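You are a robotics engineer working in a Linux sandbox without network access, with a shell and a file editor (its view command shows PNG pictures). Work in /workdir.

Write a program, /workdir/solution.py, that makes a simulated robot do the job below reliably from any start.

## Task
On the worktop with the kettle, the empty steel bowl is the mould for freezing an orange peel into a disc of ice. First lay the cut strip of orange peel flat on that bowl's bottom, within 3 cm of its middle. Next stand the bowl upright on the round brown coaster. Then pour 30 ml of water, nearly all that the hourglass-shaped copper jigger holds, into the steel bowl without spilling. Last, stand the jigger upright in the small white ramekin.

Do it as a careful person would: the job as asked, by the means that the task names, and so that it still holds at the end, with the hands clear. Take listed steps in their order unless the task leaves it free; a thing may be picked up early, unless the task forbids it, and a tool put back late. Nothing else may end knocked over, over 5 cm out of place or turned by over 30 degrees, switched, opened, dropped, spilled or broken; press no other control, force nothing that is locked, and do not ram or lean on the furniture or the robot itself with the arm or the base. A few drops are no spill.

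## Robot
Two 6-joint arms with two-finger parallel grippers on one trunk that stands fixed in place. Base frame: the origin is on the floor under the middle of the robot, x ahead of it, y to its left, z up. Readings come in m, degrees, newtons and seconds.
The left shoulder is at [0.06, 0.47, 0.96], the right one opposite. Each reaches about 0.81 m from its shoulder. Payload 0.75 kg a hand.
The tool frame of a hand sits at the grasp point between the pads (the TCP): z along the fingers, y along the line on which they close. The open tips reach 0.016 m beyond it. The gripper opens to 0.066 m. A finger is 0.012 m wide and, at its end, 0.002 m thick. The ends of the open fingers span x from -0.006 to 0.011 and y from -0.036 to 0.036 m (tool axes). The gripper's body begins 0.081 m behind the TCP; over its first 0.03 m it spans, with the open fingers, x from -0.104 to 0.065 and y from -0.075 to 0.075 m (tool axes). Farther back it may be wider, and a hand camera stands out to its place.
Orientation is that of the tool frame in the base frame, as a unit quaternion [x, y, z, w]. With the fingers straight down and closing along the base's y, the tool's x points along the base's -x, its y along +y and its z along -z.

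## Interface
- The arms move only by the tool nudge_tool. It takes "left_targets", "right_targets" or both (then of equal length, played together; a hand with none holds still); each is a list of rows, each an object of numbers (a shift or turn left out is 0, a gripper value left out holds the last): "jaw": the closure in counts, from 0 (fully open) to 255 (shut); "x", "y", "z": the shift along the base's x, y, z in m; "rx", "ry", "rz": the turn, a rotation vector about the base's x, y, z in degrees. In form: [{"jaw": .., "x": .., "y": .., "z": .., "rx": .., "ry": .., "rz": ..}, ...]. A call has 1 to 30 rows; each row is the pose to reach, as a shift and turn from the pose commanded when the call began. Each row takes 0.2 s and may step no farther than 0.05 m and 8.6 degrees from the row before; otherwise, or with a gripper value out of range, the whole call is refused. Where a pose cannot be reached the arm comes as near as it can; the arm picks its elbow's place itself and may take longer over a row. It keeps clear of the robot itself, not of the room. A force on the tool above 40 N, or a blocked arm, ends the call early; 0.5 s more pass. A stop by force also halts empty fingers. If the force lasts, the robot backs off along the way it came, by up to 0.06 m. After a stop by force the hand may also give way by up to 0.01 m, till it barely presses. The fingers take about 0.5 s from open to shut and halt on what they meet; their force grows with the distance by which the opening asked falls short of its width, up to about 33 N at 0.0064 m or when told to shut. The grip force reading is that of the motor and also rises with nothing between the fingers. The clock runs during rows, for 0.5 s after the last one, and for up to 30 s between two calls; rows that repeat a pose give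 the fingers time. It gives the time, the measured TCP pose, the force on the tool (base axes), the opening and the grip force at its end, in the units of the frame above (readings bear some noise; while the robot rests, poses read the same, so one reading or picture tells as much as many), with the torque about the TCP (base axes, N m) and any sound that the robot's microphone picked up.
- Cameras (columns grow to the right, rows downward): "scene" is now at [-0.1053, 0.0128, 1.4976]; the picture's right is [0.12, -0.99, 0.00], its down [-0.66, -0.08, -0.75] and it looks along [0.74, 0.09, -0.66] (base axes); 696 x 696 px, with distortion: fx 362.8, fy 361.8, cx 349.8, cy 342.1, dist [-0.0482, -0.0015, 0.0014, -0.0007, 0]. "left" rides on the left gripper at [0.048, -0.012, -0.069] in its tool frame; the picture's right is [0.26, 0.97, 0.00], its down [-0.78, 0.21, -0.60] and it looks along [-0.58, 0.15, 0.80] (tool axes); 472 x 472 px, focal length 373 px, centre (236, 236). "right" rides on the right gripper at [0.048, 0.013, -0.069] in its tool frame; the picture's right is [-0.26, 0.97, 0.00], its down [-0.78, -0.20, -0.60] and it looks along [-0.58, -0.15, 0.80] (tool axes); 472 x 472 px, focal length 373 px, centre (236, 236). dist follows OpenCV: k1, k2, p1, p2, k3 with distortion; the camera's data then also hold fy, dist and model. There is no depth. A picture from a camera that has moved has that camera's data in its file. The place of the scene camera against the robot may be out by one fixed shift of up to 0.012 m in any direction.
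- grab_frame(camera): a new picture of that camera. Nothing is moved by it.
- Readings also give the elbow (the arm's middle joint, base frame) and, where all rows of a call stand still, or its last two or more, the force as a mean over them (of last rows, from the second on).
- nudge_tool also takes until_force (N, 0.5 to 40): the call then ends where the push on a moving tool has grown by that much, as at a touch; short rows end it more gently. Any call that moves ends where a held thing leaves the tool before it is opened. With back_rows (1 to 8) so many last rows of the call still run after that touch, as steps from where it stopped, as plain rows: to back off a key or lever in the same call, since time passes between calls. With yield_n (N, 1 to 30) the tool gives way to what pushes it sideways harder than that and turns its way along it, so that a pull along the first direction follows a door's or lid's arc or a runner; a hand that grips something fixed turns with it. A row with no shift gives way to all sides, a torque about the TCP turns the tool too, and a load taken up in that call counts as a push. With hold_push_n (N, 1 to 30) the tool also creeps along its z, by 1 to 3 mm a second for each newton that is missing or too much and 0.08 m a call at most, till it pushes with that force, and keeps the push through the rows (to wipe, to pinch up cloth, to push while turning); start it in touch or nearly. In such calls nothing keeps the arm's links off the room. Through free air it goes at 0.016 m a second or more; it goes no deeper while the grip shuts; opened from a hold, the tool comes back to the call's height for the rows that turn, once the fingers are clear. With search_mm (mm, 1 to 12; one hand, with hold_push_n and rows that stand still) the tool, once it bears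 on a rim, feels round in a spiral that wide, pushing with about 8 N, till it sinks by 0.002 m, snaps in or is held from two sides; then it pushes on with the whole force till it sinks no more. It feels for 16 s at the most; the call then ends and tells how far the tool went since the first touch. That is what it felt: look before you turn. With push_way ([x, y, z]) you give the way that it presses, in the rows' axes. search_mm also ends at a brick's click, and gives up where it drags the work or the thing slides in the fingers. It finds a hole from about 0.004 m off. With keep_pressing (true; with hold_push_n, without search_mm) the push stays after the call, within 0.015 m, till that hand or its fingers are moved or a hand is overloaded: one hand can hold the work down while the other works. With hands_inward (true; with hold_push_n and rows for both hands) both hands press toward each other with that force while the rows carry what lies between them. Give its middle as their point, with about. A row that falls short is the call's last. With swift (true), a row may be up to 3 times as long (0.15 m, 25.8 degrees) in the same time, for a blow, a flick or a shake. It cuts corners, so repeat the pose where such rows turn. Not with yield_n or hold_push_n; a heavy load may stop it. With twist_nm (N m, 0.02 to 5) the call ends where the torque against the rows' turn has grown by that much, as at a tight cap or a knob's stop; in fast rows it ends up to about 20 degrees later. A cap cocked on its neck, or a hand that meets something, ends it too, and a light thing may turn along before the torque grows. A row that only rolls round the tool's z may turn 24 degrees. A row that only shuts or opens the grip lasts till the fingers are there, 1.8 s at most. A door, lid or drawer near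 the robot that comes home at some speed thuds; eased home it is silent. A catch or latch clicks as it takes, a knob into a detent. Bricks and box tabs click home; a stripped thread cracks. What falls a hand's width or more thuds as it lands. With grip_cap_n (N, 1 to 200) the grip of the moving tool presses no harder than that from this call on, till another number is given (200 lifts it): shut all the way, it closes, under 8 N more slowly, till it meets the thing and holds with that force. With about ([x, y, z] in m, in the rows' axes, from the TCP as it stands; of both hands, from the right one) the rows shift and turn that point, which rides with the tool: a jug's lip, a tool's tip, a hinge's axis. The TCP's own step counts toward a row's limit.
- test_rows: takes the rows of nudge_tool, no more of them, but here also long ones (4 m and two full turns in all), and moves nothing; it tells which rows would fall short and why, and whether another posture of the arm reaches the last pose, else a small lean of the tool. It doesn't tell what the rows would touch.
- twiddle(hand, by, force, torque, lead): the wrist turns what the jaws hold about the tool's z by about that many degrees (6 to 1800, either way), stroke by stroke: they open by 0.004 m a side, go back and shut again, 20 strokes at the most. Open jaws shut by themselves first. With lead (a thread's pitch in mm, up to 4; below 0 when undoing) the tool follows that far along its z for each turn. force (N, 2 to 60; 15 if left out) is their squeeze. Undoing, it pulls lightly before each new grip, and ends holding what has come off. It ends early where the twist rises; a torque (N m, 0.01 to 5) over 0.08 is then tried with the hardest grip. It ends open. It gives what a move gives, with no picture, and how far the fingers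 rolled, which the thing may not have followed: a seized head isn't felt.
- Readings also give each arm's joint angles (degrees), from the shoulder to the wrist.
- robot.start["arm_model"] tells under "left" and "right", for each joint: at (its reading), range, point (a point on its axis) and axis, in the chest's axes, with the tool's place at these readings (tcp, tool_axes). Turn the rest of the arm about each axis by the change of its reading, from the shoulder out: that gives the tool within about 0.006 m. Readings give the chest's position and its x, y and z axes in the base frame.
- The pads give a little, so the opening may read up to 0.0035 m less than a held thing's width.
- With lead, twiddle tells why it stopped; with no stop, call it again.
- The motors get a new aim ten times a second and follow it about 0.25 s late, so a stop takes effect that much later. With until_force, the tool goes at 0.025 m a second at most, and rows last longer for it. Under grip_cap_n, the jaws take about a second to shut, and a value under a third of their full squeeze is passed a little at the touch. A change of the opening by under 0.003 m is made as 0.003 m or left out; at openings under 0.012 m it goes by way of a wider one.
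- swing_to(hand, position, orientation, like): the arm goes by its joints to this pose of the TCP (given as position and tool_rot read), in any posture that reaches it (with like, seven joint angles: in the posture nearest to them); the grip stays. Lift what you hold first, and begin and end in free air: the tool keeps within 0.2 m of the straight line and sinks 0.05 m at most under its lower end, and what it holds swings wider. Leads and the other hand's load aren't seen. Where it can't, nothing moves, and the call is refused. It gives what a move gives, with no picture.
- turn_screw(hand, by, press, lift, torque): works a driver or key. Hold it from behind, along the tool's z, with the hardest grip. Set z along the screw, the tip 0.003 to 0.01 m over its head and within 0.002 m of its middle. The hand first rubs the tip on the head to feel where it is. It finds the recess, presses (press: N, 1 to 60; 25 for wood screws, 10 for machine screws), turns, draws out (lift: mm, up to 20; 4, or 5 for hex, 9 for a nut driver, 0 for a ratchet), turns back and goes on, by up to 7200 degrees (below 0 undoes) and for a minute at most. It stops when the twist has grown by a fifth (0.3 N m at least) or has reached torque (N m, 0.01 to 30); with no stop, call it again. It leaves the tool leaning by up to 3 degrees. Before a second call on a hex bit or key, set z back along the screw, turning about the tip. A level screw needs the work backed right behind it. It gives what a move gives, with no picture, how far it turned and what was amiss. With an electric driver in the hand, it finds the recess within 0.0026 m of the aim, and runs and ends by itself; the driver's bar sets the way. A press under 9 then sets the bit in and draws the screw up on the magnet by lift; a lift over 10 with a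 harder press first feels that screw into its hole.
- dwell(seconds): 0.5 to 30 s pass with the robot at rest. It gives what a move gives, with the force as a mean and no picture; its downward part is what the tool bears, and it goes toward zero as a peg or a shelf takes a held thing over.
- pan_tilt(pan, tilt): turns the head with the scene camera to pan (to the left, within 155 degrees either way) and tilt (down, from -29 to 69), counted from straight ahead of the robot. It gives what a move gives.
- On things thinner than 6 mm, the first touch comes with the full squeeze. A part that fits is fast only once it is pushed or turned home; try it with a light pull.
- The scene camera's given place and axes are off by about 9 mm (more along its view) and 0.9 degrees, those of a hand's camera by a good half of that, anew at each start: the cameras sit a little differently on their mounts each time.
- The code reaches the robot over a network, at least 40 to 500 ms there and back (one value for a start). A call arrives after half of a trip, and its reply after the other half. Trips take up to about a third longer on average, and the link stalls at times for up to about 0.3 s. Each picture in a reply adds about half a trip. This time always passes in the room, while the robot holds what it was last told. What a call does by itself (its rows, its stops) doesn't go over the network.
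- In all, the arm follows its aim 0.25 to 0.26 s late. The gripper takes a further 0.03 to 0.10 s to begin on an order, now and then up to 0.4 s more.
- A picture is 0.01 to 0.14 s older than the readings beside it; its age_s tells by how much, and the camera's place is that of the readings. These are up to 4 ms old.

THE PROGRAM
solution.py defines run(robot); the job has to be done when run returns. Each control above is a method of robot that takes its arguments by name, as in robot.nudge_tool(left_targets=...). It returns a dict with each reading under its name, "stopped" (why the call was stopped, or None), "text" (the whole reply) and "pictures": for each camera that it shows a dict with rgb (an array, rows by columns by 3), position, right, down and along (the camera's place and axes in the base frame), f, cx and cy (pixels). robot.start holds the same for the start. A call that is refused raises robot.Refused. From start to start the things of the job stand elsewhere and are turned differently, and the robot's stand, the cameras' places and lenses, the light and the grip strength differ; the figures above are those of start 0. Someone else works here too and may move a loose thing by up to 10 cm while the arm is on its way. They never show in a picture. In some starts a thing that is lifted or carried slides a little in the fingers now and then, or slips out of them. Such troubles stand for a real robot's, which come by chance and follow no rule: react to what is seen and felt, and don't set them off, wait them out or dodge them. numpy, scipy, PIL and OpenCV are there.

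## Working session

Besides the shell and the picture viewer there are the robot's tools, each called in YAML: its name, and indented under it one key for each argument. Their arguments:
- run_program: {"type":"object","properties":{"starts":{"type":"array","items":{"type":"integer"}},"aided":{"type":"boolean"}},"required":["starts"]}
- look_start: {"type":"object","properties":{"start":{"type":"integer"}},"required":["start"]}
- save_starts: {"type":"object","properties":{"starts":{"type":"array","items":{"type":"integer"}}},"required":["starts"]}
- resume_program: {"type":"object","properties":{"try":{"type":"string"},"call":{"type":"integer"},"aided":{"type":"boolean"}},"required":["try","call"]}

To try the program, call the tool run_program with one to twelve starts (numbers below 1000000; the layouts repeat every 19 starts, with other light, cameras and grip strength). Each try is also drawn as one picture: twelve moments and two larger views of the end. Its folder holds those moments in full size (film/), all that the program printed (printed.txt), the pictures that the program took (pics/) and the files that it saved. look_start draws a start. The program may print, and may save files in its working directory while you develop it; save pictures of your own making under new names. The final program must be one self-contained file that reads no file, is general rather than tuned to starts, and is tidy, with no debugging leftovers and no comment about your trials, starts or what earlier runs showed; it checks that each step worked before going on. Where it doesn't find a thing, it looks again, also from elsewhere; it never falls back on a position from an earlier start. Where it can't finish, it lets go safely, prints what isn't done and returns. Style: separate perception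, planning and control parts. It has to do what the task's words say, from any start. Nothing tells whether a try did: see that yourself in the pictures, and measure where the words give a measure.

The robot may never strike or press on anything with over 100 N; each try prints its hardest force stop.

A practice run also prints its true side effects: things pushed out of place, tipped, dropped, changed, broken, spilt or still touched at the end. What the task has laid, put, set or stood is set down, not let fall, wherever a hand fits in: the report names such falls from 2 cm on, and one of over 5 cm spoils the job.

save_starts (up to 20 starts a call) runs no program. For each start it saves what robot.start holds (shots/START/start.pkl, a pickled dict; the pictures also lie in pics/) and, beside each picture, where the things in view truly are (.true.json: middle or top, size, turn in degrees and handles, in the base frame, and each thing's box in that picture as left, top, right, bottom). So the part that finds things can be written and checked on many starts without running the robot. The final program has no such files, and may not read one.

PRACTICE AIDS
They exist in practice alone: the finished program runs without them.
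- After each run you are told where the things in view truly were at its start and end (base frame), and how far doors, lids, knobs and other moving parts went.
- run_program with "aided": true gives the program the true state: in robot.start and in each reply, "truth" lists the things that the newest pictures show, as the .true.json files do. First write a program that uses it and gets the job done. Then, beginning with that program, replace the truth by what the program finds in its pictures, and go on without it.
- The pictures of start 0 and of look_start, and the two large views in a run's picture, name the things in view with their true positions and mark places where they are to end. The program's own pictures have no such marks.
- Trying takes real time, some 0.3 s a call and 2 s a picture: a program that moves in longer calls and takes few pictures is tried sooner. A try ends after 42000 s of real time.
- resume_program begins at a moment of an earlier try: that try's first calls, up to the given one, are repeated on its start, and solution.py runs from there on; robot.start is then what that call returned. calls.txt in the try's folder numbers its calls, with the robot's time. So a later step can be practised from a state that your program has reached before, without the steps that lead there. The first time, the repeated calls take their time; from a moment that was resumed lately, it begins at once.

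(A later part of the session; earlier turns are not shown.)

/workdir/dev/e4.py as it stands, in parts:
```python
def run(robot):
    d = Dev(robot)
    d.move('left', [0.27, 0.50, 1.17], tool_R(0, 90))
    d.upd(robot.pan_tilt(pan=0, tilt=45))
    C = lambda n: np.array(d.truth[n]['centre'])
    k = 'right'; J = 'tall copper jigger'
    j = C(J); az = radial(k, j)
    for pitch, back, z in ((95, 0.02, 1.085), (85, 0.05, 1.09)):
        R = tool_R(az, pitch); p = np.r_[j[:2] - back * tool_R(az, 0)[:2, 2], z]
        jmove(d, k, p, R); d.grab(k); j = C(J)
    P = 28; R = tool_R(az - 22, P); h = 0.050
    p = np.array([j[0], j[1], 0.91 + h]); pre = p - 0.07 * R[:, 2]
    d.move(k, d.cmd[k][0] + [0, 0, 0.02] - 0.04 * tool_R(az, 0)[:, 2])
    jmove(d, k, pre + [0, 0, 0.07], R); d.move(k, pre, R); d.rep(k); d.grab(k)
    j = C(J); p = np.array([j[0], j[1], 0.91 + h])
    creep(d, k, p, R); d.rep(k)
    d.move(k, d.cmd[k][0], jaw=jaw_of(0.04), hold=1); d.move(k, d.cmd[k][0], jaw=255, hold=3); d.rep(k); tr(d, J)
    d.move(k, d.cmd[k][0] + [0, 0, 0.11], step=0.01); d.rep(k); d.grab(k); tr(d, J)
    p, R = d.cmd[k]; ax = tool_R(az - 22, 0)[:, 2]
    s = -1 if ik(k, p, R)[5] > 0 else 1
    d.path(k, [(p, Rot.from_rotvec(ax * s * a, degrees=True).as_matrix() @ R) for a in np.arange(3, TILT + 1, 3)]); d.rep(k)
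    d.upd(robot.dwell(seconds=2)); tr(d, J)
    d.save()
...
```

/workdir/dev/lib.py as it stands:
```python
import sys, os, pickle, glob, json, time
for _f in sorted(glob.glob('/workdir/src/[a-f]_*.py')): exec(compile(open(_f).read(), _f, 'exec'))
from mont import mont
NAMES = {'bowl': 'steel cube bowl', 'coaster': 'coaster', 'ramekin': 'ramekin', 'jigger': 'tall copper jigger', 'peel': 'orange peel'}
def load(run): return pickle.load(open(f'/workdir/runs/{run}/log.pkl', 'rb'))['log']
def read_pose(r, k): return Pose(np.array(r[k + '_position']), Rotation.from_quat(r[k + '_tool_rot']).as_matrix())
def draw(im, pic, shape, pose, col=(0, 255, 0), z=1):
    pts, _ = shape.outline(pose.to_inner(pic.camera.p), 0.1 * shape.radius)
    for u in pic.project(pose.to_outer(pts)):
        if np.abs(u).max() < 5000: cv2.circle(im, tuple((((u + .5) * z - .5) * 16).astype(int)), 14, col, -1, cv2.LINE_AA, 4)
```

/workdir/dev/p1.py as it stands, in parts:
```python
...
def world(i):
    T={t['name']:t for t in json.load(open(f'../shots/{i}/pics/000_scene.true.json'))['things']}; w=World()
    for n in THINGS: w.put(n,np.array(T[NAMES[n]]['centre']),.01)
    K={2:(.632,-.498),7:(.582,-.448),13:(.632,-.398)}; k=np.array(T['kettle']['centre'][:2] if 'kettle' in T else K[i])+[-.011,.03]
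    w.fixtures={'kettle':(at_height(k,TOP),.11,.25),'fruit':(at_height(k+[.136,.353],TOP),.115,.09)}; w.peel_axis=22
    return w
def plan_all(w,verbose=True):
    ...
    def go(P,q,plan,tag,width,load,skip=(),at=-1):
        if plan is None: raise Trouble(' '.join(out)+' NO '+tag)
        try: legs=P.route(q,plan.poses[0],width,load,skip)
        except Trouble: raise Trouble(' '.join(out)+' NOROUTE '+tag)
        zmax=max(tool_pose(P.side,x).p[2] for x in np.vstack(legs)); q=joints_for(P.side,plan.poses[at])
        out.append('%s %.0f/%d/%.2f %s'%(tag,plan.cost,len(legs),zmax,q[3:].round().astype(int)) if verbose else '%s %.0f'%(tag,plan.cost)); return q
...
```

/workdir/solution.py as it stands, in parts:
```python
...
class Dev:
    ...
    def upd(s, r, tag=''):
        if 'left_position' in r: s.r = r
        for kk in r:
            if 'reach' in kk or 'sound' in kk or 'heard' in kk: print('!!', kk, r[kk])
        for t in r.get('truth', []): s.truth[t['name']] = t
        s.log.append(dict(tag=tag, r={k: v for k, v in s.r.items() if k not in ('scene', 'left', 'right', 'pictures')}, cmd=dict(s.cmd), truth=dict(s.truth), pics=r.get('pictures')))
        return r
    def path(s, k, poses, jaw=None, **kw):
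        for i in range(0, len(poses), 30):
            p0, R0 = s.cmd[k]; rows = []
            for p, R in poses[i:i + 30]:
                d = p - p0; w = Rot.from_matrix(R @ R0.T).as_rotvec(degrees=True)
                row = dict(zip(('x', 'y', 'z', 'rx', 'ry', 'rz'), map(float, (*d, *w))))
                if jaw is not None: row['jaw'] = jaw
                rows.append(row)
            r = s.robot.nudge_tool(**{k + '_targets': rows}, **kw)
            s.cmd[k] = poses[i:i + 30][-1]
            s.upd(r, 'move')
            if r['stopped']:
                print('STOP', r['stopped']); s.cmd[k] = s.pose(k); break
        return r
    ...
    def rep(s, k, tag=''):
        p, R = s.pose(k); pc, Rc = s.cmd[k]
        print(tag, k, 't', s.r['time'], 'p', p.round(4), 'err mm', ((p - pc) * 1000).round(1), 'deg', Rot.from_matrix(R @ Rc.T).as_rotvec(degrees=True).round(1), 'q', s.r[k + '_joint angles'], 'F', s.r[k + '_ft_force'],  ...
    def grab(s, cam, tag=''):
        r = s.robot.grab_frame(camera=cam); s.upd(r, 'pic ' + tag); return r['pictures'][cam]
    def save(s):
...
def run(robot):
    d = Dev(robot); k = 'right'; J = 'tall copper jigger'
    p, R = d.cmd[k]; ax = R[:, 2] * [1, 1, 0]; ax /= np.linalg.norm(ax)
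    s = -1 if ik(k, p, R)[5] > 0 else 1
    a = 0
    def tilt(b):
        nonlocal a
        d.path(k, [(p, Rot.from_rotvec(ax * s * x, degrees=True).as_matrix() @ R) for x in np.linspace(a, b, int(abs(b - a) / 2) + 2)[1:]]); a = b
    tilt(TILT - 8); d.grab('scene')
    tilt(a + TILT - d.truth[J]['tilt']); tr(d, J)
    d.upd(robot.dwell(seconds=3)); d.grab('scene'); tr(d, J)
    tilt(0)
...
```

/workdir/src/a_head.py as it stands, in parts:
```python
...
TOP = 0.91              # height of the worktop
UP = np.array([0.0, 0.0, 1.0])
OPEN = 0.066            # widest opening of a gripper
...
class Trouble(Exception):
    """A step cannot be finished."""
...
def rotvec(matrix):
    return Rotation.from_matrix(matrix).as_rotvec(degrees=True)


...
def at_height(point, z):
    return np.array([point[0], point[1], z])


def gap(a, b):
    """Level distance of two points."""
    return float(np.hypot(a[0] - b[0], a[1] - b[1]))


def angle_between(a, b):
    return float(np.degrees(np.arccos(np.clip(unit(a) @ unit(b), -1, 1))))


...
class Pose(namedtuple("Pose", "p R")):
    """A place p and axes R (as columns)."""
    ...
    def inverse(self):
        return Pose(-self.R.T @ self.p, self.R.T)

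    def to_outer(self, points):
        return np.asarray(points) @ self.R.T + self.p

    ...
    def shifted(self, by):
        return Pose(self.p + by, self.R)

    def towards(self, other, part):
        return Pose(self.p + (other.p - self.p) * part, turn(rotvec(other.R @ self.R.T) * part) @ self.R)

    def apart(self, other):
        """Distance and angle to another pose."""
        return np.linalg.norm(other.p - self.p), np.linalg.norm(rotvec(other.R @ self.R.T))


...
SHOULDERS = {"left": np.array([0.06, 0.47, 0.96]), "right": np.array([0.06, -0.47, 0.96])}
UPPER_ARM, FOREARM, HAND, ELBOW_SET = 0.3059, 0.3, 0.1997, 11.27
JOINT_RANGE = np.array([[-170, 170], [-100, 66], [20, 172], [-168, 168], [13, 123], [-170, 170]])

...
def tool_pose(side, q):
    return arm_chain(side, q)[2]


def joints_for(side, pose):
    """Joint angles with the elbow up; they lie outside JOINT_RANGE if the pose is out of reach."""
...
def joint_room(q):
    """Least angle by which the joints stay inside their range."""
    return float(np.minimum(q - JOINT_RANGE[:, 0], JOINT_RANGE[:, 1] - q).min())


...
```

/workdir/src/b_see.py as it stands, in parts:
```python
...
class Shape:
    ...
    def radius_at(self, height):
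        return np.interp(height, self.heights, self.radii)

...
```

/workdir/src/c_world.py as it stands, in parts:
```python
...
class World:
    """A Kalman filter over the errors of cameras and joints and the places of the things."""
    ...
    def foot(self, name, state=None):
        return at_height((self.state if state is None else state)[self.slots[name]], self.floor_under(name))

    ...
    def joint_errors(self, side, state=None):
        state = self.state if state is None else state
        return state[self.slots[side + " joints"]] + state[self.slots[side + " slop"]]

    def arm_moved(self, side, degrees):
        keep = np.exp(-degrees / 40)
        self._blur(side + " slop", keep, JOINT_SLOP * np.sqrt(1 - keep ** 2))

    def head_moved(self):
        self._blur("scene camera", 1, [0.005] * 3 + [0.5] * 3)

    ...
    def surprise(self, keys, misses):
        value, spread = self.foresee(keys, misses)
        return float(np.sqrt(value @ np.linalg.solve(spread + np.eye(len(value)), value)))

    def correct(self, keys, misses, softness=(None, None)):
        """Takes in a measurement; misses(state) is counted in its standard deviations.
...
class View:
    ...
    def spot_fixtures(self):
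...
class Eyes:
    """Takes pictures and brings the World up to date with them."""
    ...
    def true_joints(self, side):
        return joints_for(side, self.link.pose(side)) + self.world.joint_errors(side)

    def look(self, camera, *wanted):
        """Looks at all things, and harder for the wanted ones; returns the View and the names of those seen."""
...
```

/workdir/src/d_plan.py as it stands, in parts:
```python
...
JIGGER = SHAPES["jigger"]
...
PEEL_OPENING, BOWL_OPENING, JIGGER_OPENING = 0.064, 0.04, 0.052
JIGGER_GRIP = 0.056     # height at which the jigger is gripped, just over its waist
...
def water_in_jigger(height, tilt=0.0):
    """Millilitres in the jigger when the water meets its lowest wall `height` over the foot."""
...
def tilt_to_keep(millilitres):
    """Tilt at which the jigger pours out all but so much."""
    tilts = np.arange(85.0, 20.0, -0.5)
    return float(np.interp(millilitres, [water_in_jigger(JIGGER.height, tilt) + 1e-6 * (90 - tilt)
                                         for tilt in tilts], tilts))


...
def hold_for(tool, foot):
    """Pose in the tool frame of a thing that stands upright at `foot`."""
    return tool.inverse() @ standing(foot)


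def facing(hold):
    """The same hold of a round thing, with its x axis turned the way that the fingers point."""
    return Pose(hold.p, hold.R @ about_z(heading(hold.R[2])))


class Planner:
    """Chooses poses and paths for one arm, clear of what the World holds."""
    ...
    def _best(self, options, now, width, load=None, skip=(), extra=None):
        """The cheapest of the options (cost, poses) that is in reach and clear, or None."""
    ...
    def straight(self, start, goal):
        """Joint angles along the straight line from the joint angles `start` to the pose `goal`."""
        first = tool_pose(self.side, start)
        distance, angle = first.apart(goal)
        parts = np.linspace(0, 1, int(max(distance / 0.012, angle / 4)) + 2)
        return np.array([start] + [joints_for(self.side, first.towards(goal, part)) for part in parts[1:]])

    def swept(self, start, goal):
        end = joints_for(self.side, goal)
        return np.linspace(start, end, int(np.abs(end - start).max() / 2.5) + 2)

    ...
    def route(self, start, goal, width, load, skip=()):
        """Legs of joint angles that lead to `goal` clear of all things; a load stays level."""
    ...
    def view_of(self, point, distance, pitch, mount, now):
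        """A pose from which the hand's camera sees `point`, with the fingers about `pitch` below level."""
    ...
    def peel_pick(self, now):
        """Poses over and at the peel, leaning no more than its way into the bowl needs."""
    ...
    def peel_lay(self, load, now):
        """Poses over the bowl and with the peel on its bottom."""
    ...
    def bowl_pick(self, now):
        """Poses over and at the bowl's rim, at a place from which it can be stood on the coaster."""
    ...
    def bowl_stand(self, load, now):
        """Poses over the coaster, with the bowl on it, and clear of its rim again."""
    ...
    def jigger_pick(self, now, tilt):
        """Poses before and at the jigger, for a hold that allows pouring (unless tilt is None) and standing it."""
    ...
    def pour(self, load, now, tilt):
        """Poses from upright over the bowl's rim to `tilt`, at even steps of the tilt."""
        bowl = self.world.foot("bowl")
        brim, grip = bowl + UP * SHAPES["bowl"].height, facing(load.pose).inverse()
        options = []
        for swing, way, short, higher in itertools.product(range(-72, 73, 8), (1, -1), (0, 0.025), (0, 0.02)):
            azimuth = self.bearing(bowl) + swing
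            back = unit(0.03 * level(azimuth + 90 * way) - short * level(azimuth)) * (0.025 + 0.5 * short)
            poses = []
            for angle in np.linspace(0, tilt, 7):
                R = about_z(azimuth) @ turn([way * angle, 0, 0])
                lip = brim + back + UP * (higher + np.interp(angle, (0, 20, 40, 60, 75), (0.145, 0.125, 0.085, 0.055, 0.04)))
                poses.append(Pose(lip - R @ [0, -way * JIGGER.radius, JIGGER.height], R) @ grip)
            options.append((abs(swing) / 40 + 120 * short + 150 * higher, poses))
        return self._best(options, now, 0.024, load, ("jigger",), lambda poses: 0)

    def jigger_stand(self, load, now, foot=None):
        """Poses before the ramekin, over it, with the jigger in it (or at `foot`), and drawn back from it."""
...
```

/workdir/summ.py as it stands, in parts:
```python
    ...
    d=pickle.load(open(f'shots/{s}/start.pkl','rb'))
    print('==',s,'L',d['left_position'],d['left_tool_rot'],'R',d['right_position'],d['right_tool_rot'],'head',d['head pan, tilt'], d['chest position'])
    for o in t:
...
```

```bash
cd /workdir && sed -i 's/\[-100, 66\], \[20, 172\]/[-100, 66], [28, 172]/' src/a_head.py && python3 - <<'E'
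p='src/d_plan.py'; s=open(p).read()
s=s.replace('''        return self._best(options, now, 0.024, load, ("jigger",), lambda poses: 0)''','''        return self._best(options, now, 2 * JIGGER.radius_at(JIGGER_GRIP), load)''')
open(p,'w').write(s)
E
cat > src/e_arm.py <<'E'
# ======================================================================================================
# Control
# ======================================================================================================

BRISK, CALM, SLOW = 0.026, 0.014, 0.007                     # paces, in m a row
DEAD_BAND = np.array([0.12, 0.7, 0.35, 0.2, 0.3, 0.05])     # by so much a joint's aim must lead it against friction
FINEST = np.array([0.07, 0.07, 0.08, 0.25, 0.2, 0.4])       # no joint is turned back for less than this
HELD_WIDTHS = {"peel": (0.018, 0.062), "bowl": (0.0009, 0.015), "jigger": (0.015, 0.042)}


class Link:
    """Calls the robot and keeps its newest readings."""

    def __init__(self, robot):
        self.robot, self.readings = robot, robot.start

    def call(self, control, **arguments):
        try:
            reply = getattr(self.robot, control)(**arguments)
        except self.robot.Refused as refusal:
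            raise Trouble("%s was refused: %s" % (control, refusal))
        if "left_position" in reply:
            self.readings = reply
        return reply

    def picture(self, camera):
        return self.call("grab_frame", camera=camera)["pictures"][camera]

    def pose(self, side):
        return Pose(np.array(self.readings[side + "_position"]),
                    Rotation.from_quat(self.readings[side + "_tool_rot"]).as_matrix())

    def width(self, side):
        return self.readings[side + "_width"]


class Arm:
    """Moves one arm so that its true joint angles, as the World knows them, follow a path."""

    def __init__(self, link, world, side):
        self.link, self.world, self.side = link, world, side
        self.planner = Planner(world, side)
        self._start_afresh()

    def _start_afresh(self):
        self.aim = joints_for(self.side, self.link.pose(self.side))
        self.lead = np.zeros(6)

    @property
    def joints(self):
        return joints_for(self.side, self.link.pose(self.side)) + self.world.joint_errors(self.side)

    @property
    def pose(self):
        return tool_pose(self.side, self.joints)

    @property
    def width(self):
        return self.link.width(self.side)

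    @property
    def load(self):
        return self.world.loads[self.side]

    def holds(self, name):
        least, most = HELD_WIDTHS[name]
        return least < self.width < most

    def _nudge(self, rows, **options):
        before = self.joints
        reply = self.link.call("nudge_tool", **{self.side + "_targets": rows}, **options)
        self.world.arm_moved(self.side, np.abs(self.joints - before).max())
        if reply["stopped"] or any("out of reach" in key for key in reply):
            self._start_afresh()
        if reply["stopped"]:
            raise Trouble("the %s arm was stopped: %s" % (self.side, reply["stopped"]))

    def _aim_along(self, aims):
        """Sends joint aims as rows of tool poses."""
        steps = [self.aim]
        for aim in aims:
            distance, angle = tool_pose(self.side, steps[-1]).apart(tool_pose(self.side, aim))
            steps.extend(np.linspace(steps[-1], aim, int(max(distance / 0.044, angle / 7.5)) + 2)[1:])
        for first in range(1, len(steps), 30):
            origin, rows = tool_pose(self.side, self.aim), []
            for self.aim in steps[first:first + 30]:
                pose = tool_pose(self.side, self.aim)
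                values = [*(pose.p - origin.p), *rotvec(pose.R @ origin.R.T)]
                rows.append(dict(zip(("x", "y", "z", "rx", "ry", "rz"), map(float, values))))
            self._nudge(rows)

    def _pass_through(self, stations):
        """One row for each of these joint angles, with each joint led against its friction."""
        turning_point, aims = self.joints, []
        offset = self.aim - self.lead - turning_point
        for q in stations:
            moving = np.abs(q - turning_point) > FINEST
            self.lead = np.where(moving, np.sign(q - turning_point) * DEAD_BAND, self.lead)
            turning_point = np.where(moving, q, turning_point)
            aims.append(q + offset + self.lead)
        self._aim_along(aims)

    def follow(self, path, pace, stride=24):
        """Goes along a path of joint angles, and makes up for the lag after every `stride` rows."""
        poses = [tool_pose(self.side, q) for q in path]
        lengths = [max(distance, angle / 170, np.abs(change).max() / 260) + 1e-9 for (distance, angle), change in
                   zip((a.apart(b) for a, b in zip(poses, poses[1:])), np.diff(path, axis=0))]
        along = np.concatenate([[0], np.cumsum(lengths)])
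        time = np.linspace(0, 1, int(along[-1] / pace) + 2)[1:]
        eased = (time - 0.07 * np.sin(2 * np.pi * time)) * along[-1]
        stations = np.column_stack([np.interp(eased, along, column) for column in np.transpose(path)])
        for chunk in np.array_split(stations, -(-len(stations) // stride)):
            self._pass_through(chunk)

    def settle(self, goal, tolerance):
        for _ in range(7):
            distance, angle = self.pose.apart(goal)
            if distance < tolerance and angle < 0.4 + 400 * tolerance:
                return
            self.follow(self.planner.swept(self.joints, goal), SLOW)
        if self.pose.apart(goal)[0] > 0.008 + tolerance:
            raise Trouble("the %s arm does not get to its place" % self.side)

    def glide(self, goal, tolerance=0.0018, pace=SLOW):
        """A short straight move close to things."""
        path = self.planner.straight(self.joints, goal)
        if joint_room(path[-1]) < -8 or np.abs(np.diff(path, axis=0)).max() > 25:
            raise Trouble("the %s arm cannot reach that far" % self.side)
        self.follow(path, pace, stride=4)
        self.settle(goal, tolerance)

    def travel(self, goal, skip=()):
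        """A move of any length round the things that are in the way."""
        for leg in self.planner.route(self.joints, goal, self.width, self.load, skip):
            if np.abs(leg[-1] - self.joints).max() > 0.5:
                self.follow(np.vstack([self.joints, leg[1:]]), CALM if self.load else BRISK, 8)
                self.settle(tool_pose(self.side, leg[-1]), 0.006)

    def lower(self, goal, beyond):
        """Feels down to `goal`, and up to `beyond` further; tells whether it met something, and then rests on it."""
        step, held_back, free_offset = 0.003, 0.0, self.aim - self.lead - self.joints
        for _ in range(60):
            z = self.pose.p[2]
            if z < goal.p[2] - beyond + 0.001:
                return False
            self._pass_through([joints_for(self.side, Pose(at_height(goal.p, z - step), goal.R))])
            missing = step - (z - self.pose.p[2])
            held_back = max(0.0, held_back + missing - 0.0007)
            if held_back == 0:
                free_offset = self.aim - self.lead - self.joints
            if held_back > (0.0035 if z < goal.p[2] + 0.006 else 0.007):
                break
        self.lead = np.zeros(6)
        self._aim_along([self.joints + free_offset])
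        return True

    def set_jaws(self, width, force=200):
        jaw = float(np.clip(255 * (1 - width / OPEN), 0, 255))
        self._nudge([{"jaw": jaw}] * 3, grip_cap_n=force)


E
cat > src/f_job.py <<'E'
# ======================================================================================================
# The job
# ======================================================================================================

POUR = 30.0             # ml
CLINGING = 1.5          # ml that stay in a tilted jigger beyond what its shape holds
PEEL_SQUEEZE = 6        # N
ATTEMPTS = 5


def need(plan, what):
    if plan is None:
        raise Trouble("there is no reachable and clear pose to " + what)
    return plan.poses


class Job:
    def __init__(self, robot):
        self.link, self.world = Link(robot), World()
        self.eyes = Eyes(self.link, self.world)
        self.arms = {side: Arm(self.link, self.world, side) for side in SHOULDERS}
        self.taken_at = {}
        self.jigger_arm, self.pour_tilt, self.poured = None, None, False

    # ---- looking ----

    def sees(self, camera, name):
        return name in self.eyes.look(camera, name)[1]

    def turn_head(self, pan, tilt):
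        if np.abs(np.subtract(self.link.readings["head pan, tilt"], (pan, tilt))).max() > 1:
            self.link.call("pan_tilt", pan=pan, tilt=tilt)
            self.world.head_moved()

    def free_arms(self):
        return [arm for arm in self.arms.values() if not arm.load]

    def rest(self, *arms):
        for arm in arms:
            arm.travel(arm.planner.rest())

    def look_from(self, arm, point, distance, pitch, *wanted):
        """Points a hand's camera at a place and looks; returns the View and the names of the things seen."""
        arm.set_jaws(OPEN)
        plan = arm.planner.view_of(point, distance, pitch, self.eyes.mounts[arm.side], arm.joints)
        if plan:
            arm.travel(plan.poses[0])
        return self.eyes.look(arm.side, *wanted)

    def find(self, name):
        """Looks for a thing from ever more places until it is seen."""
        if self.sees("scene", name):
            return
        self.rest(*self.free_arms())
        if self.sees("scene", name):
            return
        spots = [at_height((0.48, y), TOP) for y in (0.1, -0.15, 0.33, -0.33)]
        if name in self.world.known:
            spots.insert(0, self.world.foot(name))
        for spot in spots:
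            arm = min(self.free_arms(), key=lambda free: gap(SHOULDERS[free.side], spot))
            found = name in self.look_from(arm, spot, 0.3, 85, name)[1]
            self.rest(arm)
            if found:
                return
            self.world.known.discard(name)
            if self.sees("scene", name):
                return
        for pan in (25, -25):
            self.turn_head(pan, 42)
            found = self.sees("scene", name)
            self.turn_head(0, 45)
            if found:
                return
        raise Trouble("the %s is not to be seen" % name)

    def survey(self):
        """Clears the view, finds all things, and lets each hand's camera learn how its arm really stands."""
        self.turn_head(0, 45)
        self.eyes.look("scene", "jigger")
        for arm in self.arms.values():
            self.eyes.look(arm.side)
            self.rest(arm)
        self.world.known.clear()
        self.eyes.view("scene").spot_fixtures()
        self.eyes.look("scene", *THINGS)
        for name in THINGS:
            if name not in self.world.known:
                self.find(name)

    def get_bearings(self, arm, *names):
        """Two looks from afar, one of them with the wall's tiles in view, which tell the errors of the joints."""
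        middle = np.mean([self.world.foot(name) for name in names], axis=0)
        self.look_from(arm, middle + UP * 0.06, 0.36, 62, *names)
        self.look_from(arm, middle, 0.3, 88, *names)

    def close_in(self, arm, name, plan, what):
        """Goes to the first pose of a plan and looks again, until the thing is where the plan has it."""
        for _ in range(5):
            if name not in self.world.known:
                self.find(name)
            arm.travel(need(plan(), what)[0])
            if not any([self.sees("scene", name), self.sees(arm.side, name)]):
                if not arm.load:
                    self.rest(arm)
                self.find(name)
                if not arm.load:
                    continue
            poses = need(plan(), what)
            distance, angle = arm.pose.apart(poses[0])
            if distance < 0.02 and angle < 12:
                return poses
        raise Trouble("the %s does not stay in its place" % name)

    def shift_of(self, name, *cameras):
        """Looks at a thing once more, just before a hand gets to it; returns by how much its place has changed."""
        before = self.world.foot(name)
        for camera in cameras:
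            self.eyes.look(camera, name)
        shift = self.world.foot(name) - before
        if np.linalg.norm(shift) > 0.012:
            raise Trouble("the %s has been moved" % name)
        return shift

    # ---- taking and letting go ----

    def take(self, arm, name, rise):
        """Lifts what the closed fingers hold, and checks that it comes along."""
        if not arm.holds(name):
            raise Trouble("the fingers missed the " + name)
        hold = hold_for(arm.pose, self.world.foot(name))
        if name != "bowl":
            hold = hold.shifted([0, -(hold.p + hold.R[:, 2] * JIGGER_GRIP * (name == "jigger"))[1], 0])
        self.world.loads[arm.side], self.taken_at[arm.side] = Load(name, hold), arm.pose
        self.world.known.discard(name)
        self.world.arm_moved(arm.side, 15)
        arm.glide(arm.pose.shifted(UP * rise), 0.004)
        self.check_hold(arm)

    def check_hold(self, arm):
        if not arm.holds(arm.load.name):
            raise Trouble("the %s has slipped from the fingers" % arm.load.name)

    def forget_load(self, arm):
        self.world.put(arm.load.name, (arm.pose @ arm.load.pose).p, 0.006)
        self.world.loads[arm.side] = None

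    def let_go(self, arm, back):
        """Opens the fingers by no more than is needed, and draws them back along their length."""
        name = arm.load.name
        self.forget_load(arm)
        arm.set_jaws({"peel": arm.width + 0.012, "bowl": 0.025, "jigger": 0.046}[name])
        if name == "jigger":
            arm.glide(arm.pose.shifted(UP * 0.012), 0.003)
        way = UP if name == "peel" else -arm.pose.R[:, 2]
        arm.glide(arm.pose.shifted(way * back), 0.006)

    def recover(self):
        """Brings each hand clear of the things after a step went wrong."""
        for arm in self.arms.values():
            if arm.load and not arm.holds(arm.load.name):
                self.forget_load(arm)
            pose = arm.pose
            if arm.load:
                arm.glide(pose.shifted(UP * np.clip(TOP + 0.06 - (pose @ arm.load.pose).p[2], 0, 0.04)), 0.006)
            elif pose.p[2] < TOP + 0.14:
                arm.set_jaws(max(arm.width + 0.012, 0.046))
                arm.glide(pose.shifted(UP * 0.01), 0.004)
                arm.glide(arm.pose.shifted(-0.065 * pose.R[:, 2]), 0.008)

    def put_back(self, arm):
        """Sets what the hand holds down where it was taken from."""
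        spot = self.taken_at[arm.side]
        arm.travel(spot.shifted(UP * 0.03))
        arm.lower(spot, 0.008)
        self.let_go(arm, 0.07)

    def empty_hands(self, but):
        for arm in self.arms.values():
            if arm.load and arm.load.name != but:
                self.put_back(arm)

    # ---- the peel ----

    def peel_lies_right(self):
        return {"peel", "bowl"} <= self.world.known and gap(self.world.foot("peel"), self.world.foot("bowl")) < 0.022

    def pick_peel(self, arm):
        arm.set_jaws(PEEL_OPENING)
        over, grasp = self.close_in(arm, "peel", lambda: arm.planner.peel_pick(arm.joints), "take the peel")
        arm.glide(over.towards(grasp, 0.3), 0.004)
        grasp = grasp.shifted(self.shift_of("peel", arm.side))
        arm.glide(grasp.shifted(UP * 0.012), 0.0025)
        if arm.lower(grasp, 0.01):
            self.note_touch(arm, grasp.p[2])
        arm.set_jaws(0, PEEL_SQUEEZE)
        self.take(arm, "peel", 0.025)

    def note_touch(self, arm, z):
        """Tells the World that the TCP is at height z, unless that is far from what it holds."""
        read, keys = joints_for(arm.side, self.link.pose(arm.side)), [arm.side + " joints", arm.side + " slop"]

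        def misses(state):
            return (tool_pose(arm.side, read + self.world.joint_errors(arm.side, state)).p[2:] - z) / 0.002

        if self.world.surprise(keys, misses) < 3:
            self.world.correct(keys, misses)

    def lay_peel(self):
        arm = self.arms["left"]
        if not arm.load:
            if "peel" not in self.world.known or self.taken_at:
                self.find("peel")
            if self.peel_lies_right():
                return
            self.get_bearings(arm, "peel", "bowl", "coaster")
            self.pick_peel(arm)
        over, lay = self.close_in(arm, "bowl", lambda: arm.planner.peel_lay(arm.load, arm.joints), "lay the peel")
        self.check_hold(arm)
        arm.glide(over, 0.004)
        arm.glide(lay.shifted(UP * 0.014), 0.003)
        lay = lay.shifted(self.shift_of("bowl", "scene"))
        arm.lower(lay, 0.0)
        self.let_go(arm, 0.075)
        arm.set_jaws(OPEN)
        if "peel" not in self.eyes.look(arm.side, "peel", "bowl")[1]:
            self.find("peel")
        if not self.peel_lies_right():
            raise Trouble("the peel does not lie in the middle of the bowl")

    # ---- the bowl ----

    def bowl_stands_right(self):
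        return ({"bowl", "coaster"} <= self.world.known
                and gap(self.world.foot("bowl"), self.world.foot("coaster")) < 0.014)

    def pick_bowl(self, arm):
        arm.set_jaws(BOWL_OPENING)
        over, grasp = self.close_in(arm, "bowl", lambda: arm.planner.bowl_pick(arm.joints), "take the bowl")
        arm.glide(over.towards(grasp, 0.35), 0.003)
        grasp = grasp.shifted(self.shift_of("bowl", arm.side))
        arm.glide(grasp)
        arm.set_jaws(0, 7)
        arm.set_jaws(0)
        self.world.known.discard("peel")
        self.take(arm, "bowl", 0.03)

    def stand_bowl(self):
        arm = self.arms["left"]
        self.empty_hands(but="bowl")
        if not arm.load:
            self.find("bowl")
            if self.bowl_stands_right():
                return
            self.pick_bowl(arm)
        for _ in range(4):
            self.eyes.look("scene", "coaster")
            over, stand, _ = need(arm.planner.bowl_stand(arm.load, arm.joints), "stand the bowl on the coaster")
            if arm.pose.apart(over)[0] < 0.012:
                break
            arm.travel(over)
            self.check_hold(arm)
        arm.glide(stand.shifted(UP * 0.016), 0.002)
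        arm.lower(stand, 0.002)
        self.let_go(arm, 0.055)
        self.eyes.look(arm.side, "bowl")
        self.look_from(arm, self.world.foot("bowl"), 0.26, 88, "bowl", "coaster")
        self.rest(arm)
        self.find("bowl")
        self.eyes.look("scene", "bowl", "coaster")
        if not self.bowl_stands_right():
            raise Trouble("the bowl does not stand on the middle of the coaster")

    # ---- the jigger ----

    def choose_jigger_arm(self, tilt):
        plans = {side: arm.planner.jigger_pick(arm.joints, tilt) for side, arm in self.arms.items()}
        costs = {side: plan.cost + 8 * (side == "left") for side, plan in plans.items() if plan}
        if not costs:
            raise Trouble("neither arm can work the jigger")
        arm = self.arms[min(costs, key=costs.get)]
        self.rest(*(other for other in self.arms.values() if other is not arm))
        return arm

    def measure_water(self, arm):
        """Millilitres in the jigger, from the water's line on its wall."""
        amounts = []
        for pitch, distance in ((88, 0.15), (80, 0.13), (96, 0.14), (72, 0.15)):
            mouth = self.world.foot("jigger") + UP * (JIGGER.height - 0.02)
            view, seen = self.look_from(arm, mouth, distance, pitch, "jigger")
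            height = water_height(view.picture, view.sightings["jigger"].pose) if "jigger" in seen else None
            amounts += [water_in_jigger(height)] if height else []
            if len(amounts) > 1 and np.diff(sorted(amounts)).min() < 1.5:
                break
        return float(np.median(amounts)) if amounts else None

    def pick_jigger(self, tilt):
        self.find("jigger")
        arm = self.jigger_arm = self.choose_jigger_arm(tilt)
        self.get_bearings(arm, "jigger", "ramekin")
        if tilt and not self.pour_tilt:
            spare = (self.measure_water(arm) or 0) - POUR
            self.pour_tilt = tilt_to_keep((spare if spare > 0 else 0.15 * POUR) - CLINGING)
        arm.set_jaws(JIGGER_OPENING)
        before, near, grasp = self.close_in(arm, "jigger", lambda: arm.planner.jigger_pick(arm.joints, tilt),
                                            "take the jigger")
        arm.glide(before, 0.004)
        arm.glide(near, 0.003)
        grasp = grasp.shifted(self.shift_of("jigger", arm.side))
        arm.glide(grasp)
        arm.glide(grasp.shifted(self.shift_of("jigger", arm.side)))
        arm.set_jaws(0, 7)
        arm.set_jaws(0)
        self.take(arm, "jigger", 0.02)
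        self.eyes.look(arm.side)

    def pour_water(self):
        if self.poured:
            return
        if not (self.jigger_arm and self.jigger_arm.load):
            self.stand_bowl()
            self.pick_jigger(tilt_to_keep(0.1 * POUR))
        arm = self.jigger_arm
        poses = self.close_in(arm, "bowl", lambda: arm.planner.pour(arm.load, arm.joints, self.pour_tilt), "pour")
        if not self.bowl_stands_right():
            self.put_back(arm)
            raise Trouble("the bowl no longer stands on the coaster")
        course = [pose @ facing(arm.load.pose) for pose in poses]

        def tilt_through(stations, pace):
            tools = [station @ facing(arm.load.pose).inverse() for station in stations]
            arm.follow(np.array([arm.joints] + [joints_for(arm.side, tool) for tool in tools]), pace, stride=5)
            self.check_hold(arm)
            return tools[-1]

        arm.settle(tilt_through(course[:3], CALM), 0.004)
        shift = self.shift_of("bowl", arm.side, "scene")
        course = [station.shifted(shift) for station in course]
        for stations in (course[3:6], [course[5].towards(course[6], 0.65)]):
            tilt_through(stations, SLOW)
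            self.eyes.look(arm.side)
        for _ in range(6):
            tilt_through(course[6:], SLOW / 2)
            self.poured = angle_between((arm.pose @ arm.load.pose).R[:, 2], UP) > self.pour_tilt - 0.5
            if self.poured:
                break
        self.link.call("dwell", seconds=3)
        tilt_through(course[::-1], CALM)
        if not self.poured:
            raise Trouble("the jigger was not tilted far enough")

    def jigger_stands_right(self):
        return ({"jigger", "ramekin"} <= self.world.known
                and gap(self.world.foot("jigger"), self.world.foot("ramekin")) < 0.022)

    def stand_jigger(self):
        if not (self.jigger_arm and self.jigger_arm.load):
            self.find("jigger")
            if self.jigger_stands_right():
                return
            self.pick_jigger(None)
        arm = self.jigger_arm
        _, over, stand, _ = self.close_in(arm, "ramekin", lambda: arm.planner.jigger_stand(arm.load, arm.joints),
                                          "stand the jigger in the ramekin")
        self.check_hold(arm)
        arm.glide(over, 0.003)
        stand = stand.shifted(self.shift_of("ramekin", arm.side, "scene"))
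        arm.glide(stand.shifted(UP * 0.045), 0.003)
        if not arm.lower(stand, 0.012) or arm.pose.p[2] > stand.p[2] + 0.012:
            raise Trouble("the jigger has not met the ramekin's floor")
        self.let_go(arm, 0.075)
        if "jigger" not in self.eyes.look(arm.side, "jigger", "ramekin")[1]:
            self.find("jigger")
        self.rest(arm)
        self.eyes.look("scene", "jigger", "ramekin")
        if not self.jigger_stands_right():
            raise Trouble("the jigger does not stand in the ramekin")

    # ---- the whole ----

    def attempt(self, *steps):
        """Does these steps, with a few tries; returns None, or else why the last try failed."""
        reason = None
        for _ in range(ATTEMPTS):
            try:
                if reason:
                    self.recover()
                for step in steps:
                    step()
                return None
            except Trouble as trouble:
                reason = str(trouble)
                print("Trouble:", reason)
        return reason

    def run(self):
        steps = [("find the things", self.survey),
                 ("lay the peel in the bowl", self.lay_peel),
                 ("stand the bowl on the coaster", self.stand_bowl),
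                 ("pour the water", self.pour_water),
                 ("stand the jigger in the ramekin", self.stand_jigger)]
        for number, (_, step) in enumerate(steps):
            reason = self.attempt(step)
            if reason:
                self.attempt(self.recover, lambda: self.empty_hands(but=None), lambda: self.rest(*self.free_arms()))
                print("Not done: %s (%s)." % (", ".join(task for task, _ in steps[number:]), reason))
                return
        print("Done.")


def run(robot):
    Job(robot).run()
E
cat > dev/hooks.py <<'E'


# ---------------- development hooks ----------------
import pickle, copy, time as _time, traceback
_N = {'bowl': 'steel cube bowl', 'coaster': 'coaster', 'ramekin': 'ramekin', 'jigger': 'tall copper jigger', 'peel': 'orange peel'}
_S = dict(truth={}, calls=0, looks=[], moves=[], job=None)
_LOG = open('dev.txt', 'w')
def _p(*a):
    print('[%d %.0fs]' % (_S['calls'], _S['job'].link.readings['time']), *a, file=_LOG); _LOG.flush()
def _mm(v): return '(' + ' '.join('%.0f' % x for x in np.asarray(v) * 1000) + ')'
def _f1(v): return '(' + ' '.join('%.1f' % x for x in v) + ')'
_call = Link.call
def _call2(self, control, **kw):
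    _S['calls'] += 1
    r = _call(self, control, **kw)
    for t in r.get('truth', []): _S['truth'][t['name']] = dict(t, at=_S['calls'])
    if r.get('stopped') or any('reach' in k or 'sound' in k or 'heard' in k for k in r): _p('!!!', r['text'][:300].replace('\n', ' | '))
    if control == 'grab_frame': _S['pic'] = r['pictures'][kw['camera']]
    if control == 'nudge_tool':
        a = _S['job'].arms['left' if 'left_targets' in kw else 'right']
        _S['moves'].append((_S['calls'], a.side, a.aim.copy(), a.lead.copy(), joints_for(a.side, self.pose(a.side)), r[a.side + '_ft_force'], r[a.side + '_width']))
    return r
Link.call = _call2
_find = find_shape
def find_shape(picture, shape, feet, reach, lifts=(0.0,)):
    r = _find(picture, shape, feet, reach, lifts)
    _S.setdefault('finds', []).append('%s%s%s' % ([k for k in SHAPES if SHAPES[k] is shape][0][0], 'W' if reach > 0.06 else '', ':%.2f/%.2f/%.2f' % (r[1], r[0].quality, r[0].share) if r else ':-'))
    return r
_put = World.put
def _put2(self, name, place, spread):
    _p('   put', name, np.round(place, 3), 'was', self.foot(name).round(3) if name in self.known else None); _put(self, name, place, spread)
World.put = _put2
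_look = Eyes.look
def _look2(self, camera, *wanted):
    _S['finds'] = []; w = self.world
    pre = dict(world=copy.deepcopy(w.__dict__), mounts=dict(self.mounts), checks=dict(self.finger_checks), readings={k: v for k, v in self.link.readings.items() if k not in ('pictures', 'text')})
    before = {s: tool_pose(s, self.true_joints(s)) for s in SHOULDERS}
    v, seen = _look(self, camera, *wanted)
    _S['looks'].append(dict(pre, call=_S['calls'], camera=camera, wanted=wanted, pic=_S['pic'], truth=dict(_S['truth'])))
    s = ' '.join(n[0] + _mm((w.foot(n) - _S['truth'][_N[n]]['centre'])[:2]) if _N[n] in _S['truth'] else n[0] for n in THINGS if n in seen)
    if camera != 'scene':
        now = tool_pose(camera, self.true_joints(camera))
        s += ' | d' + _mm(now.p - before[camera].p) + _f1(rotvec(now.R @ before[camera].R.T)) + ' je' + _f1(w.joint_errors(camera))
    for side, load in w.loads.items():
        if load:
            P = tool_pose(side, self.true_joints(side)) @ load.pose; t = _S['truth'].get(_N[load.name])
            mid = P.to_outer(UP * (SHAPES[load.name].height / 2 if load.name != 'peel' else 0.004))
            s += ' | held tilt %.1f' % angle_between(P.R[:, 2], UP) + (' true %s err %s' % (t.get('tilt'), _mm(mid - t['centre'])) if t and t['at'] == _S['calls'] else '')
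    _p('look', camera, wanted, s, '|', ' '.join(_S['finds']))
    return v, seen
Eyes.look = _look2
def _wrap(cls, name, after=None):
    f = getattr(cls, name)
    def g(self, *a, **k):
        if after is None: _p('>>', name)
        r = f(self, *a, **k)
        if after: after(self, r, *a, **k)
        return r
    setattr(cls, name, g)
for _n in ('survey', 'lay_peel', 'pick_peel', 'stand_bowl', 'pick_bowl', 'pour_water', 'pick_jigger', 'stand_jigger', 'recover', 'put_back', 'find', 'let_go'): _wrap(Job, _n)
_wrap(Arm, 'glide', lambda s, r, goal, *a, **k: _p('   glide', s.side, goal.p.round(3), 'err', _mm(s.pose.p - goal.p), '%.1f' % s.pose.apart(goal)[1]))
_wrap(Arm, 'travel', lambda s, r, goal, *a, **k: _p('   travel', s.side, goal.p.round(3), 'err', _mm(s.pose.p - goal.p), 'q', s.joints.round()))
_wrap(Arm, 'lower', lambda s, r, goal, *a, **k: _p('   lower', r, 'err', _mm(s.pose.p - goal.p)))
_wrap(Arm, 'set_jaws', lambda s, r, *a, **k: _p('   jaws', a, s.width, s.link.readings[s.side + '_gripper_force']))
_wrap(Job, 'measure_water', lambda s, r, *a: (_p('WATER', r), print('water', r)))
_wh = water_height
def water_height(*a):
    r = _wh(*a); _p('   water height', r); return r
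_print = print
def run(robot):
    job = _S['job'] = Job(robot)
    global print
    def print(*a, **k):
        _print(*a, **k)
        if 'file' not in k: _p('PRINT', *a)
    try: job.run()
    except Exception: _print(traceback.format_exc()[-1500:])
    _print('calls', _S['calls'], 'time', job.link.readings['time'], 'tilt', job.pour_tilt)
    pickle.dump(dict(looks=[{k: _plain(v) for k, v in l.items()} for l in _S['looks']], moves=_S['moves']), open('looks.pkl', 'wb'))
def _plain(v):
    if isinstance(v, Pose): return ('Pose', v.p, v.R)
    if isinstance(v, Load): return ('Load', v.name, _plain(v.pose))
    if isinstance(v, dict): return {k: _plain(x) for k, x in v.items()}
    return v
E
cat > build.sh <<'E'
#!/bin/bash
cd /workdir
cat src/[a-f]_*.py > solution.py
[ "$1" = dev ] && cat dev/hooks.py >> solution.py
python3 -c "compile(open('solution.py').read(),'s','exec')"
E
chmod +x build.sh; ./build.sh dev; wc solution.py; cd dev; python3 p1.py | cut -c1-250 | grep -n "FAIL\|LEFT"
```

```text
 1838  9711 88326 solution.py
3:1 pp 4/1/1.16 [  0  82 -64] pl 1/3/1.01 [  0  95 -64] bp 2/1/1.01 [  0  68 -90] bs 1/1/0.99 [  0  82 -90] LEFT jp 19/1/1.16 [-58  30  75] po 11/1/1.07 [-91  71  38] js 2/1/1.07 [ 0 31  0] 1.6s
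```

run_program:
  starts: [12]
  aided: true

```text
start 12: the program ran to its end; ended at 224 s after 176 calls; force stops 0; side effects: none; picture: runs/010_start12/film.png
truly, at the start (base frame, m): orange peel middle [0.38, 0.13, 0.914]; steel cube bowl middle [0.509, 0.331, 0.938], turned 123.0 degrees; coaster middle [0.45, 0.088, 0.913], turned 53.0 degrees; tall copper jigger middle [0.367, -0.17, 0.971], turned -31.0 degrees; ramekin middle [0.573, -0.107, 0.933], turned 0.0 degrees; kettle switch middle [0.549, -0.453, 0.948], turned to 0.0 degrees (shut 0.0, open 14.0); kettle lid middle [0.623, -0.371, 1.125], turned to -0.0 degrees (shut 0.0, open 82.0); kettle middle [0.632, -0.398, 1.024], turned -70.0 degrees; kettle base middle [0.621, -0.368, 0.921], turned -70.0 degrees
truly, at the end (base frame, m): orange peel middle [0.286, 0.23, 0.914]; steel cube bowl middle [0.509, 0.331, 0.938], turned 123.0 degrees; coaster middle [0.45, 0.088, 0.913], turned 53.0 degrees; tall copper jigger middle [0.367, -0.17, 0.971], turned -31.0 degrees; ramekin middle [0.573, -0.107, 0.933], turned 0.0 degrees; kettle switch middle [0.549, -0.453, 0.948], turned to 0.0 degrees (shut 0.0, open 14.0); kettle lid middle [0.623, -0.371, 1.125], turned to -0.0 degrees (shut 0.0, open 82.0); kettle middle [0.632, -0.398, 1.024], turned -70.0 degrees; kettle base middle [0.621, -0.368, 0.921], turned -70.0 degrees
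truly, parts that move: kettle switch turns from 0 (shut) to 14 (open) degrees: 0 at the start, 0 to 0 on the way, 0 at the end; kettle lid turns from 0 (shut) to 82 (open) degrees: -0 at the start, -0 to -0 on the way, -0 at the end; top sink run drawer slides from 0 (shut) to 475 (open) mm: 0 at the start, 0 to 0 on the way, 0 at the end; second sink run drawer slides from 0 (shut) to 475 (open) mm: 0 at the start, 0 to 0 on the way, 0 at the end
Trouble: the peel has slipped from the fingers
Trouble: the peel has slipped from the fingers
Trouble: the peel has slipped from the fingers
Trouble: the peel has slipped from the fingers
Trouble: the peel has slipped from the fingers
Not done: lay the peel in the bowl, stand the bowl on the coaster, pour the water, stand the jigger in the ramekin (the peel has slipped from the fingers).
calls 176 time 224.2 tilt None
```

```bash
cd /workdir; cut -c1-230 runs/010_start12/dev.txt | head -70; ls runs/010_start12/pics/*.png | head -60 | tr '\n' ' ' | sed 's#runs/010_start12/pics/##g'
```

```text
[0 0s] >> survey
[2 1s]    put jigger [ 0.372 -0.187  0.956] was None
[2 1s] look scene ('jigger',) j(-0 -15) | jW:0.61/0.96/1.00
[3 1s] look left ()  | d(0 -6 3)(-2.2 -0.7 -2.3) je(-0.1 -0.3 -0.3 -0.9 -1.6 1.9) | 
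[5 6s]    travel left [0.28  0.498 1.16 ] err (-2 1 -2) q [  8. -24.  95.  -1. 108.   8.]
[6 6s] look right ()  | d(1 -6 0)(-1.9 -0.4 3.7) je(0.2 -0.0 -0.0 -2.0 -0.4 -4.1) | 
[7 8s]    travel right [ 0.28  -0.498  1.16 ] err (2 1 -0) q [ -7. -24.  94.   0. 108.  -7.]
[9 8s]    put peel [0.38  0.121 0.915] was None
[9 8s]    put bowl [0.505 0.322 0.97 ] was None
[9 8s]    put coaster [0.443 0.077 0.918] was None
[9 8s]    put jigger [ 0.374 -0.189  0.965] was None
[9 8s]    put ramekin [ 0.555 -0.119  0.96 ] was None
[9 8s] look scene ('peel', 'bowl', 'coaster', 'jigger', 'ramekin') p(-3 -10) b(-2 -8) c(-5 -11) j(-4 -15) r(-5 -14) | bW:0.57/0.93/1.00 cW:0.61/0.94/1.00 jW:0.61/0.96/1.00 rW:0.40/0.77/1.00
[9 8s] >> lay_peel
[10 13s]    jaws (0.066,) 0.066 0.1
[12 17s]    travel left [0.25  0.283 1.135] err (1 -3 -2) q [-48. -33. 110.   5.  76. -10.]
[13 17s] look left ('peel', 'bowl', 'coaster') p(6 -4) b(7 -3) c(4 -4) r(3 -7) | d(-1 -2 -1)(-0.4 0.3 0.2) je(-0.2 -0.2 -0.1 -1.2 -1.7 1.6) | b:0.39/0.80/0.39 c:0.59/0.93/1.00 r:0.43/0.89/0.58
[14 19s]    jaws (0.066,) 0.066 0.2
[15 21s]    travel left [0.353 0.213 1.103] err (-3 -1 -4) q [-42.   5.  76.   1.  97.  -5.]
[16 21s] look left ('peel', 'bowl', 'coaster') c(4 -5) r(3 -7) | d(1 -2 -2)(-0.2 0.0 0.1) je(-0.2 0.1 -0.0 -1.4 -2.2 1.6) | bW:- c:0.60/0.99/0.68 r:0.36/0.85/0.43
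[16 21s] >> pick_peel
[17 23s]    jaws (0.064,) 0.066 0.0
[19 27s]    travel left [0.386 0.125 0.991] err (0 1 -3) q [-47.  24.  71.   1.  86. -69.]
[20 27s] look scene ('peel',) p(6 -4) b(7 -4) c(4 -5) j(5 -9) r(3 -7) | j:0.61/0.96/1.00 c:0.55/0.94/0.66 r:0.40/0.78/1.00 b:0.18/0.76/0.24
[21 27s] look left ('peel',) p(6 -4) c(4 -5) | d(0 -1 -0)(-0.1 -0.0 0.0) je(-0.2 0.1 -0.0 -1.3 -2.2 1.6) | c:0.51/0.96/0.55 b:0.23/0.99/0.19
[22 29s]    glide left [0.386 0.126 0.972] err (1 -1 1) 0.5
[23 29s] look left ('peel',) p(6 -4) c(5 -5) | d(0 -0 -0)(0.0 -0.2 0.2) je(-0.2 0.1 -0.0 -1.1 -2.3 1.4) | c:0.53/0.96/0.52 b:-
[25 32s]    glide left [0.386 0.126 0.938] err (1 1 1) 0.5
[33 39s]    lower True err (-1 -1 -0)
[34 43s]    jaws (0, 6) 0.0335 4.5
[36 46s]    glide left [0.385 0.127 0.951] err (0 0 1) 0.0
[36 46s] PRINT Trouble: the peel has slipped from the fingers
[36 46s] >> recover
[36 46s]    put peel [0.386 0.127 0.936] was None
[37 48s]    jaws (0.046,) 0.0459 0.0
[38 49s]    glide left [0.386 0.127 0.961] err (-0 -2 -1) 0.2
[41 53s]    glide left [0.385 0.126 1.025] err (-1 -1 0) 0.4
[41 53s] >> lay_peel
[41 53s] >> find
[42 53s] look scene ('peel',) p(11 -5) b(8 -4) c(6 -5) j(7 -9) r(6 -8) | j:0.61/0.96/1.00 c:0.57/0.96/0.85 b:0.26/0.87/0.30 r:0.40/0.78/1.00
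[43 56s]    jaws (0.066,) 0.0659 0.0
[46 61s]    travel left [0.257 0.285 1.135] err (2 0 -1) q [-47. -33. 110.   5.  76. -10.]
[47 61s] look left ('peel', 'bowl', 'coaster') p(10 -6) b(8 -4) c(6 -5) r(6 -7) | d(-0 0 -0)(0.0 0.2 0.2) je(-0.1 0.2 -0.1 -1.2 -2.3 1.5) | b:0.40/0.78/0.51 c:0.55/0.95/0.79 r:0.32/0.84/0.42
[48 63s]    jaws (0.066,) 0.0659 0.1
[49 65s]    travel left [0.361 0.217 1.103] err (-4 -2 -4) q [-41.   6.  76.   0.  97.  -5.]
[50 65s] look left ('peel', 'bowl', 'coaster') c(6 -5) r(6 -6) | d(0 -1 0)(-0.2 -0.1 0.0) je(-0.2 0.2 -0.1 -1.2 -2.4 1.5) | b:0.10/0.37/0.34 bW:- c:0.60/0.99/0.62 r:0.29/0.83/0.38
[50 65s] >> pick_peel
[51 67s]    jaws (0.064,) 0.0659 0.0
[52 69s]    travel left [0.381 0.13  0.991] err (-0 3 -4) q [-46.  22.  74.  -0.  85.  18.]
[53 69s] look scene ('peel',) b(8 -4) c(6 -5) j(7 -8) r(6 -7) | j:0.61/0.96/1.00 c:0.53/0.95/0.65 b:0.12/0.64/0.24 r:0.39/0.77/1.00
[54 69s] look left ('peel',) p(9 -5) c(6 -5) r(5 -6) | d(2 -0 0)(-0.3 -0.4 -0.4) je(-0.0 0.2 -0.1 -1.1 -2.9 2.1) | c:0.55/0.97/0.82 r:0.17/0.60/0.20
[55 71s]    glide left [0.38  0.131 0.972] err (0 -3 1) 0.6
[56 71s] look left ('peel',) p(9 -5) c(7 -5) | d(0 0 -0)(0.0 -0.0 -0.0) je(0.0 0.2 -0.1 -1.1 -2.9 2.1) | c:0.52/0.97/0.72
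[58 74s]    glide left [0.38  0.131 0.938] err (-0 1 0) 0.3
[65 80s]    lower True err (1 0 -1)
[66 83s]    jaws (0, 6) 0.0317 5.6
[68 86s]    glide left [0.381 0.131 0.951] err (0 0 1) 0.3
[68 86s] PRINT Trouble: the peel has slipped from the fingers
[68 86s] >> recover
[68 86s]    put peel [0.381 0.132 0.936] was None
[69 88s]    jaws (0.046,) 0.046 0.0
[70 89s]    glide left [0.381 0.131 0.962] err (1 -0 -2) 0.2
[73 94s]    glide left [0.382 0.131 1.025] err (-1 0 -2) 0.2
[73 94s] >> lay_peel
[73 94s] >> find
[74 94s] look scene ('peel',) p(17 -1) b(11 -1) c(11 -3) j(13 -6) r(11 -3) | j:0.61/0.96/1.00 c:0.67/0.99/0.84 b:0.22/0.75/0.31 r:0.40/0.78/1.00
[75 96s]    jaws (0.066,) 0.066 0.1
[78 101s]    travel left [0.254 0.287 1.135] err (1 0 -2) q [-47. -34. 111.   5.  76. -10.]
[79 101s] look left ('peel', 'bowl', 'coaster') p(15 -2) b(11 -0) c(11 -2) r(11 -2) | d(-0 1 -1)(0.1 0.2 0.2) je(0.5 0.3 0.1 -1.2 -2.6 1.8) | b:0.38/0.77/0.48 c:0.59/0.99/0.82 r:0.40/0.90/0.49
[80 102s]    jaws (0.066,) 0.066 0.0
000_left.png 000_right.png 000_scene.png 002_scene.png 003_left.png 007_right.png 009_scene.png 010_scene.png 015_left.png 019_left.png 024_scene.png 025_left.png 027_left.png 050_scene.png 056_left.png 059_left.png 063_scene.png 064_left.png 066_left.png 088_scene.png 094_left.png 097_left.png 101_scene.png 102_left.png 104_left.png 125_scene.png 129_left.png 134_left.png 137_scene.png 138_left.png 140_left.png 160_scene.png 164_scene.png 168_left.png 172_left.png 175_scene.png 176_left.png 178_left.png 
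```

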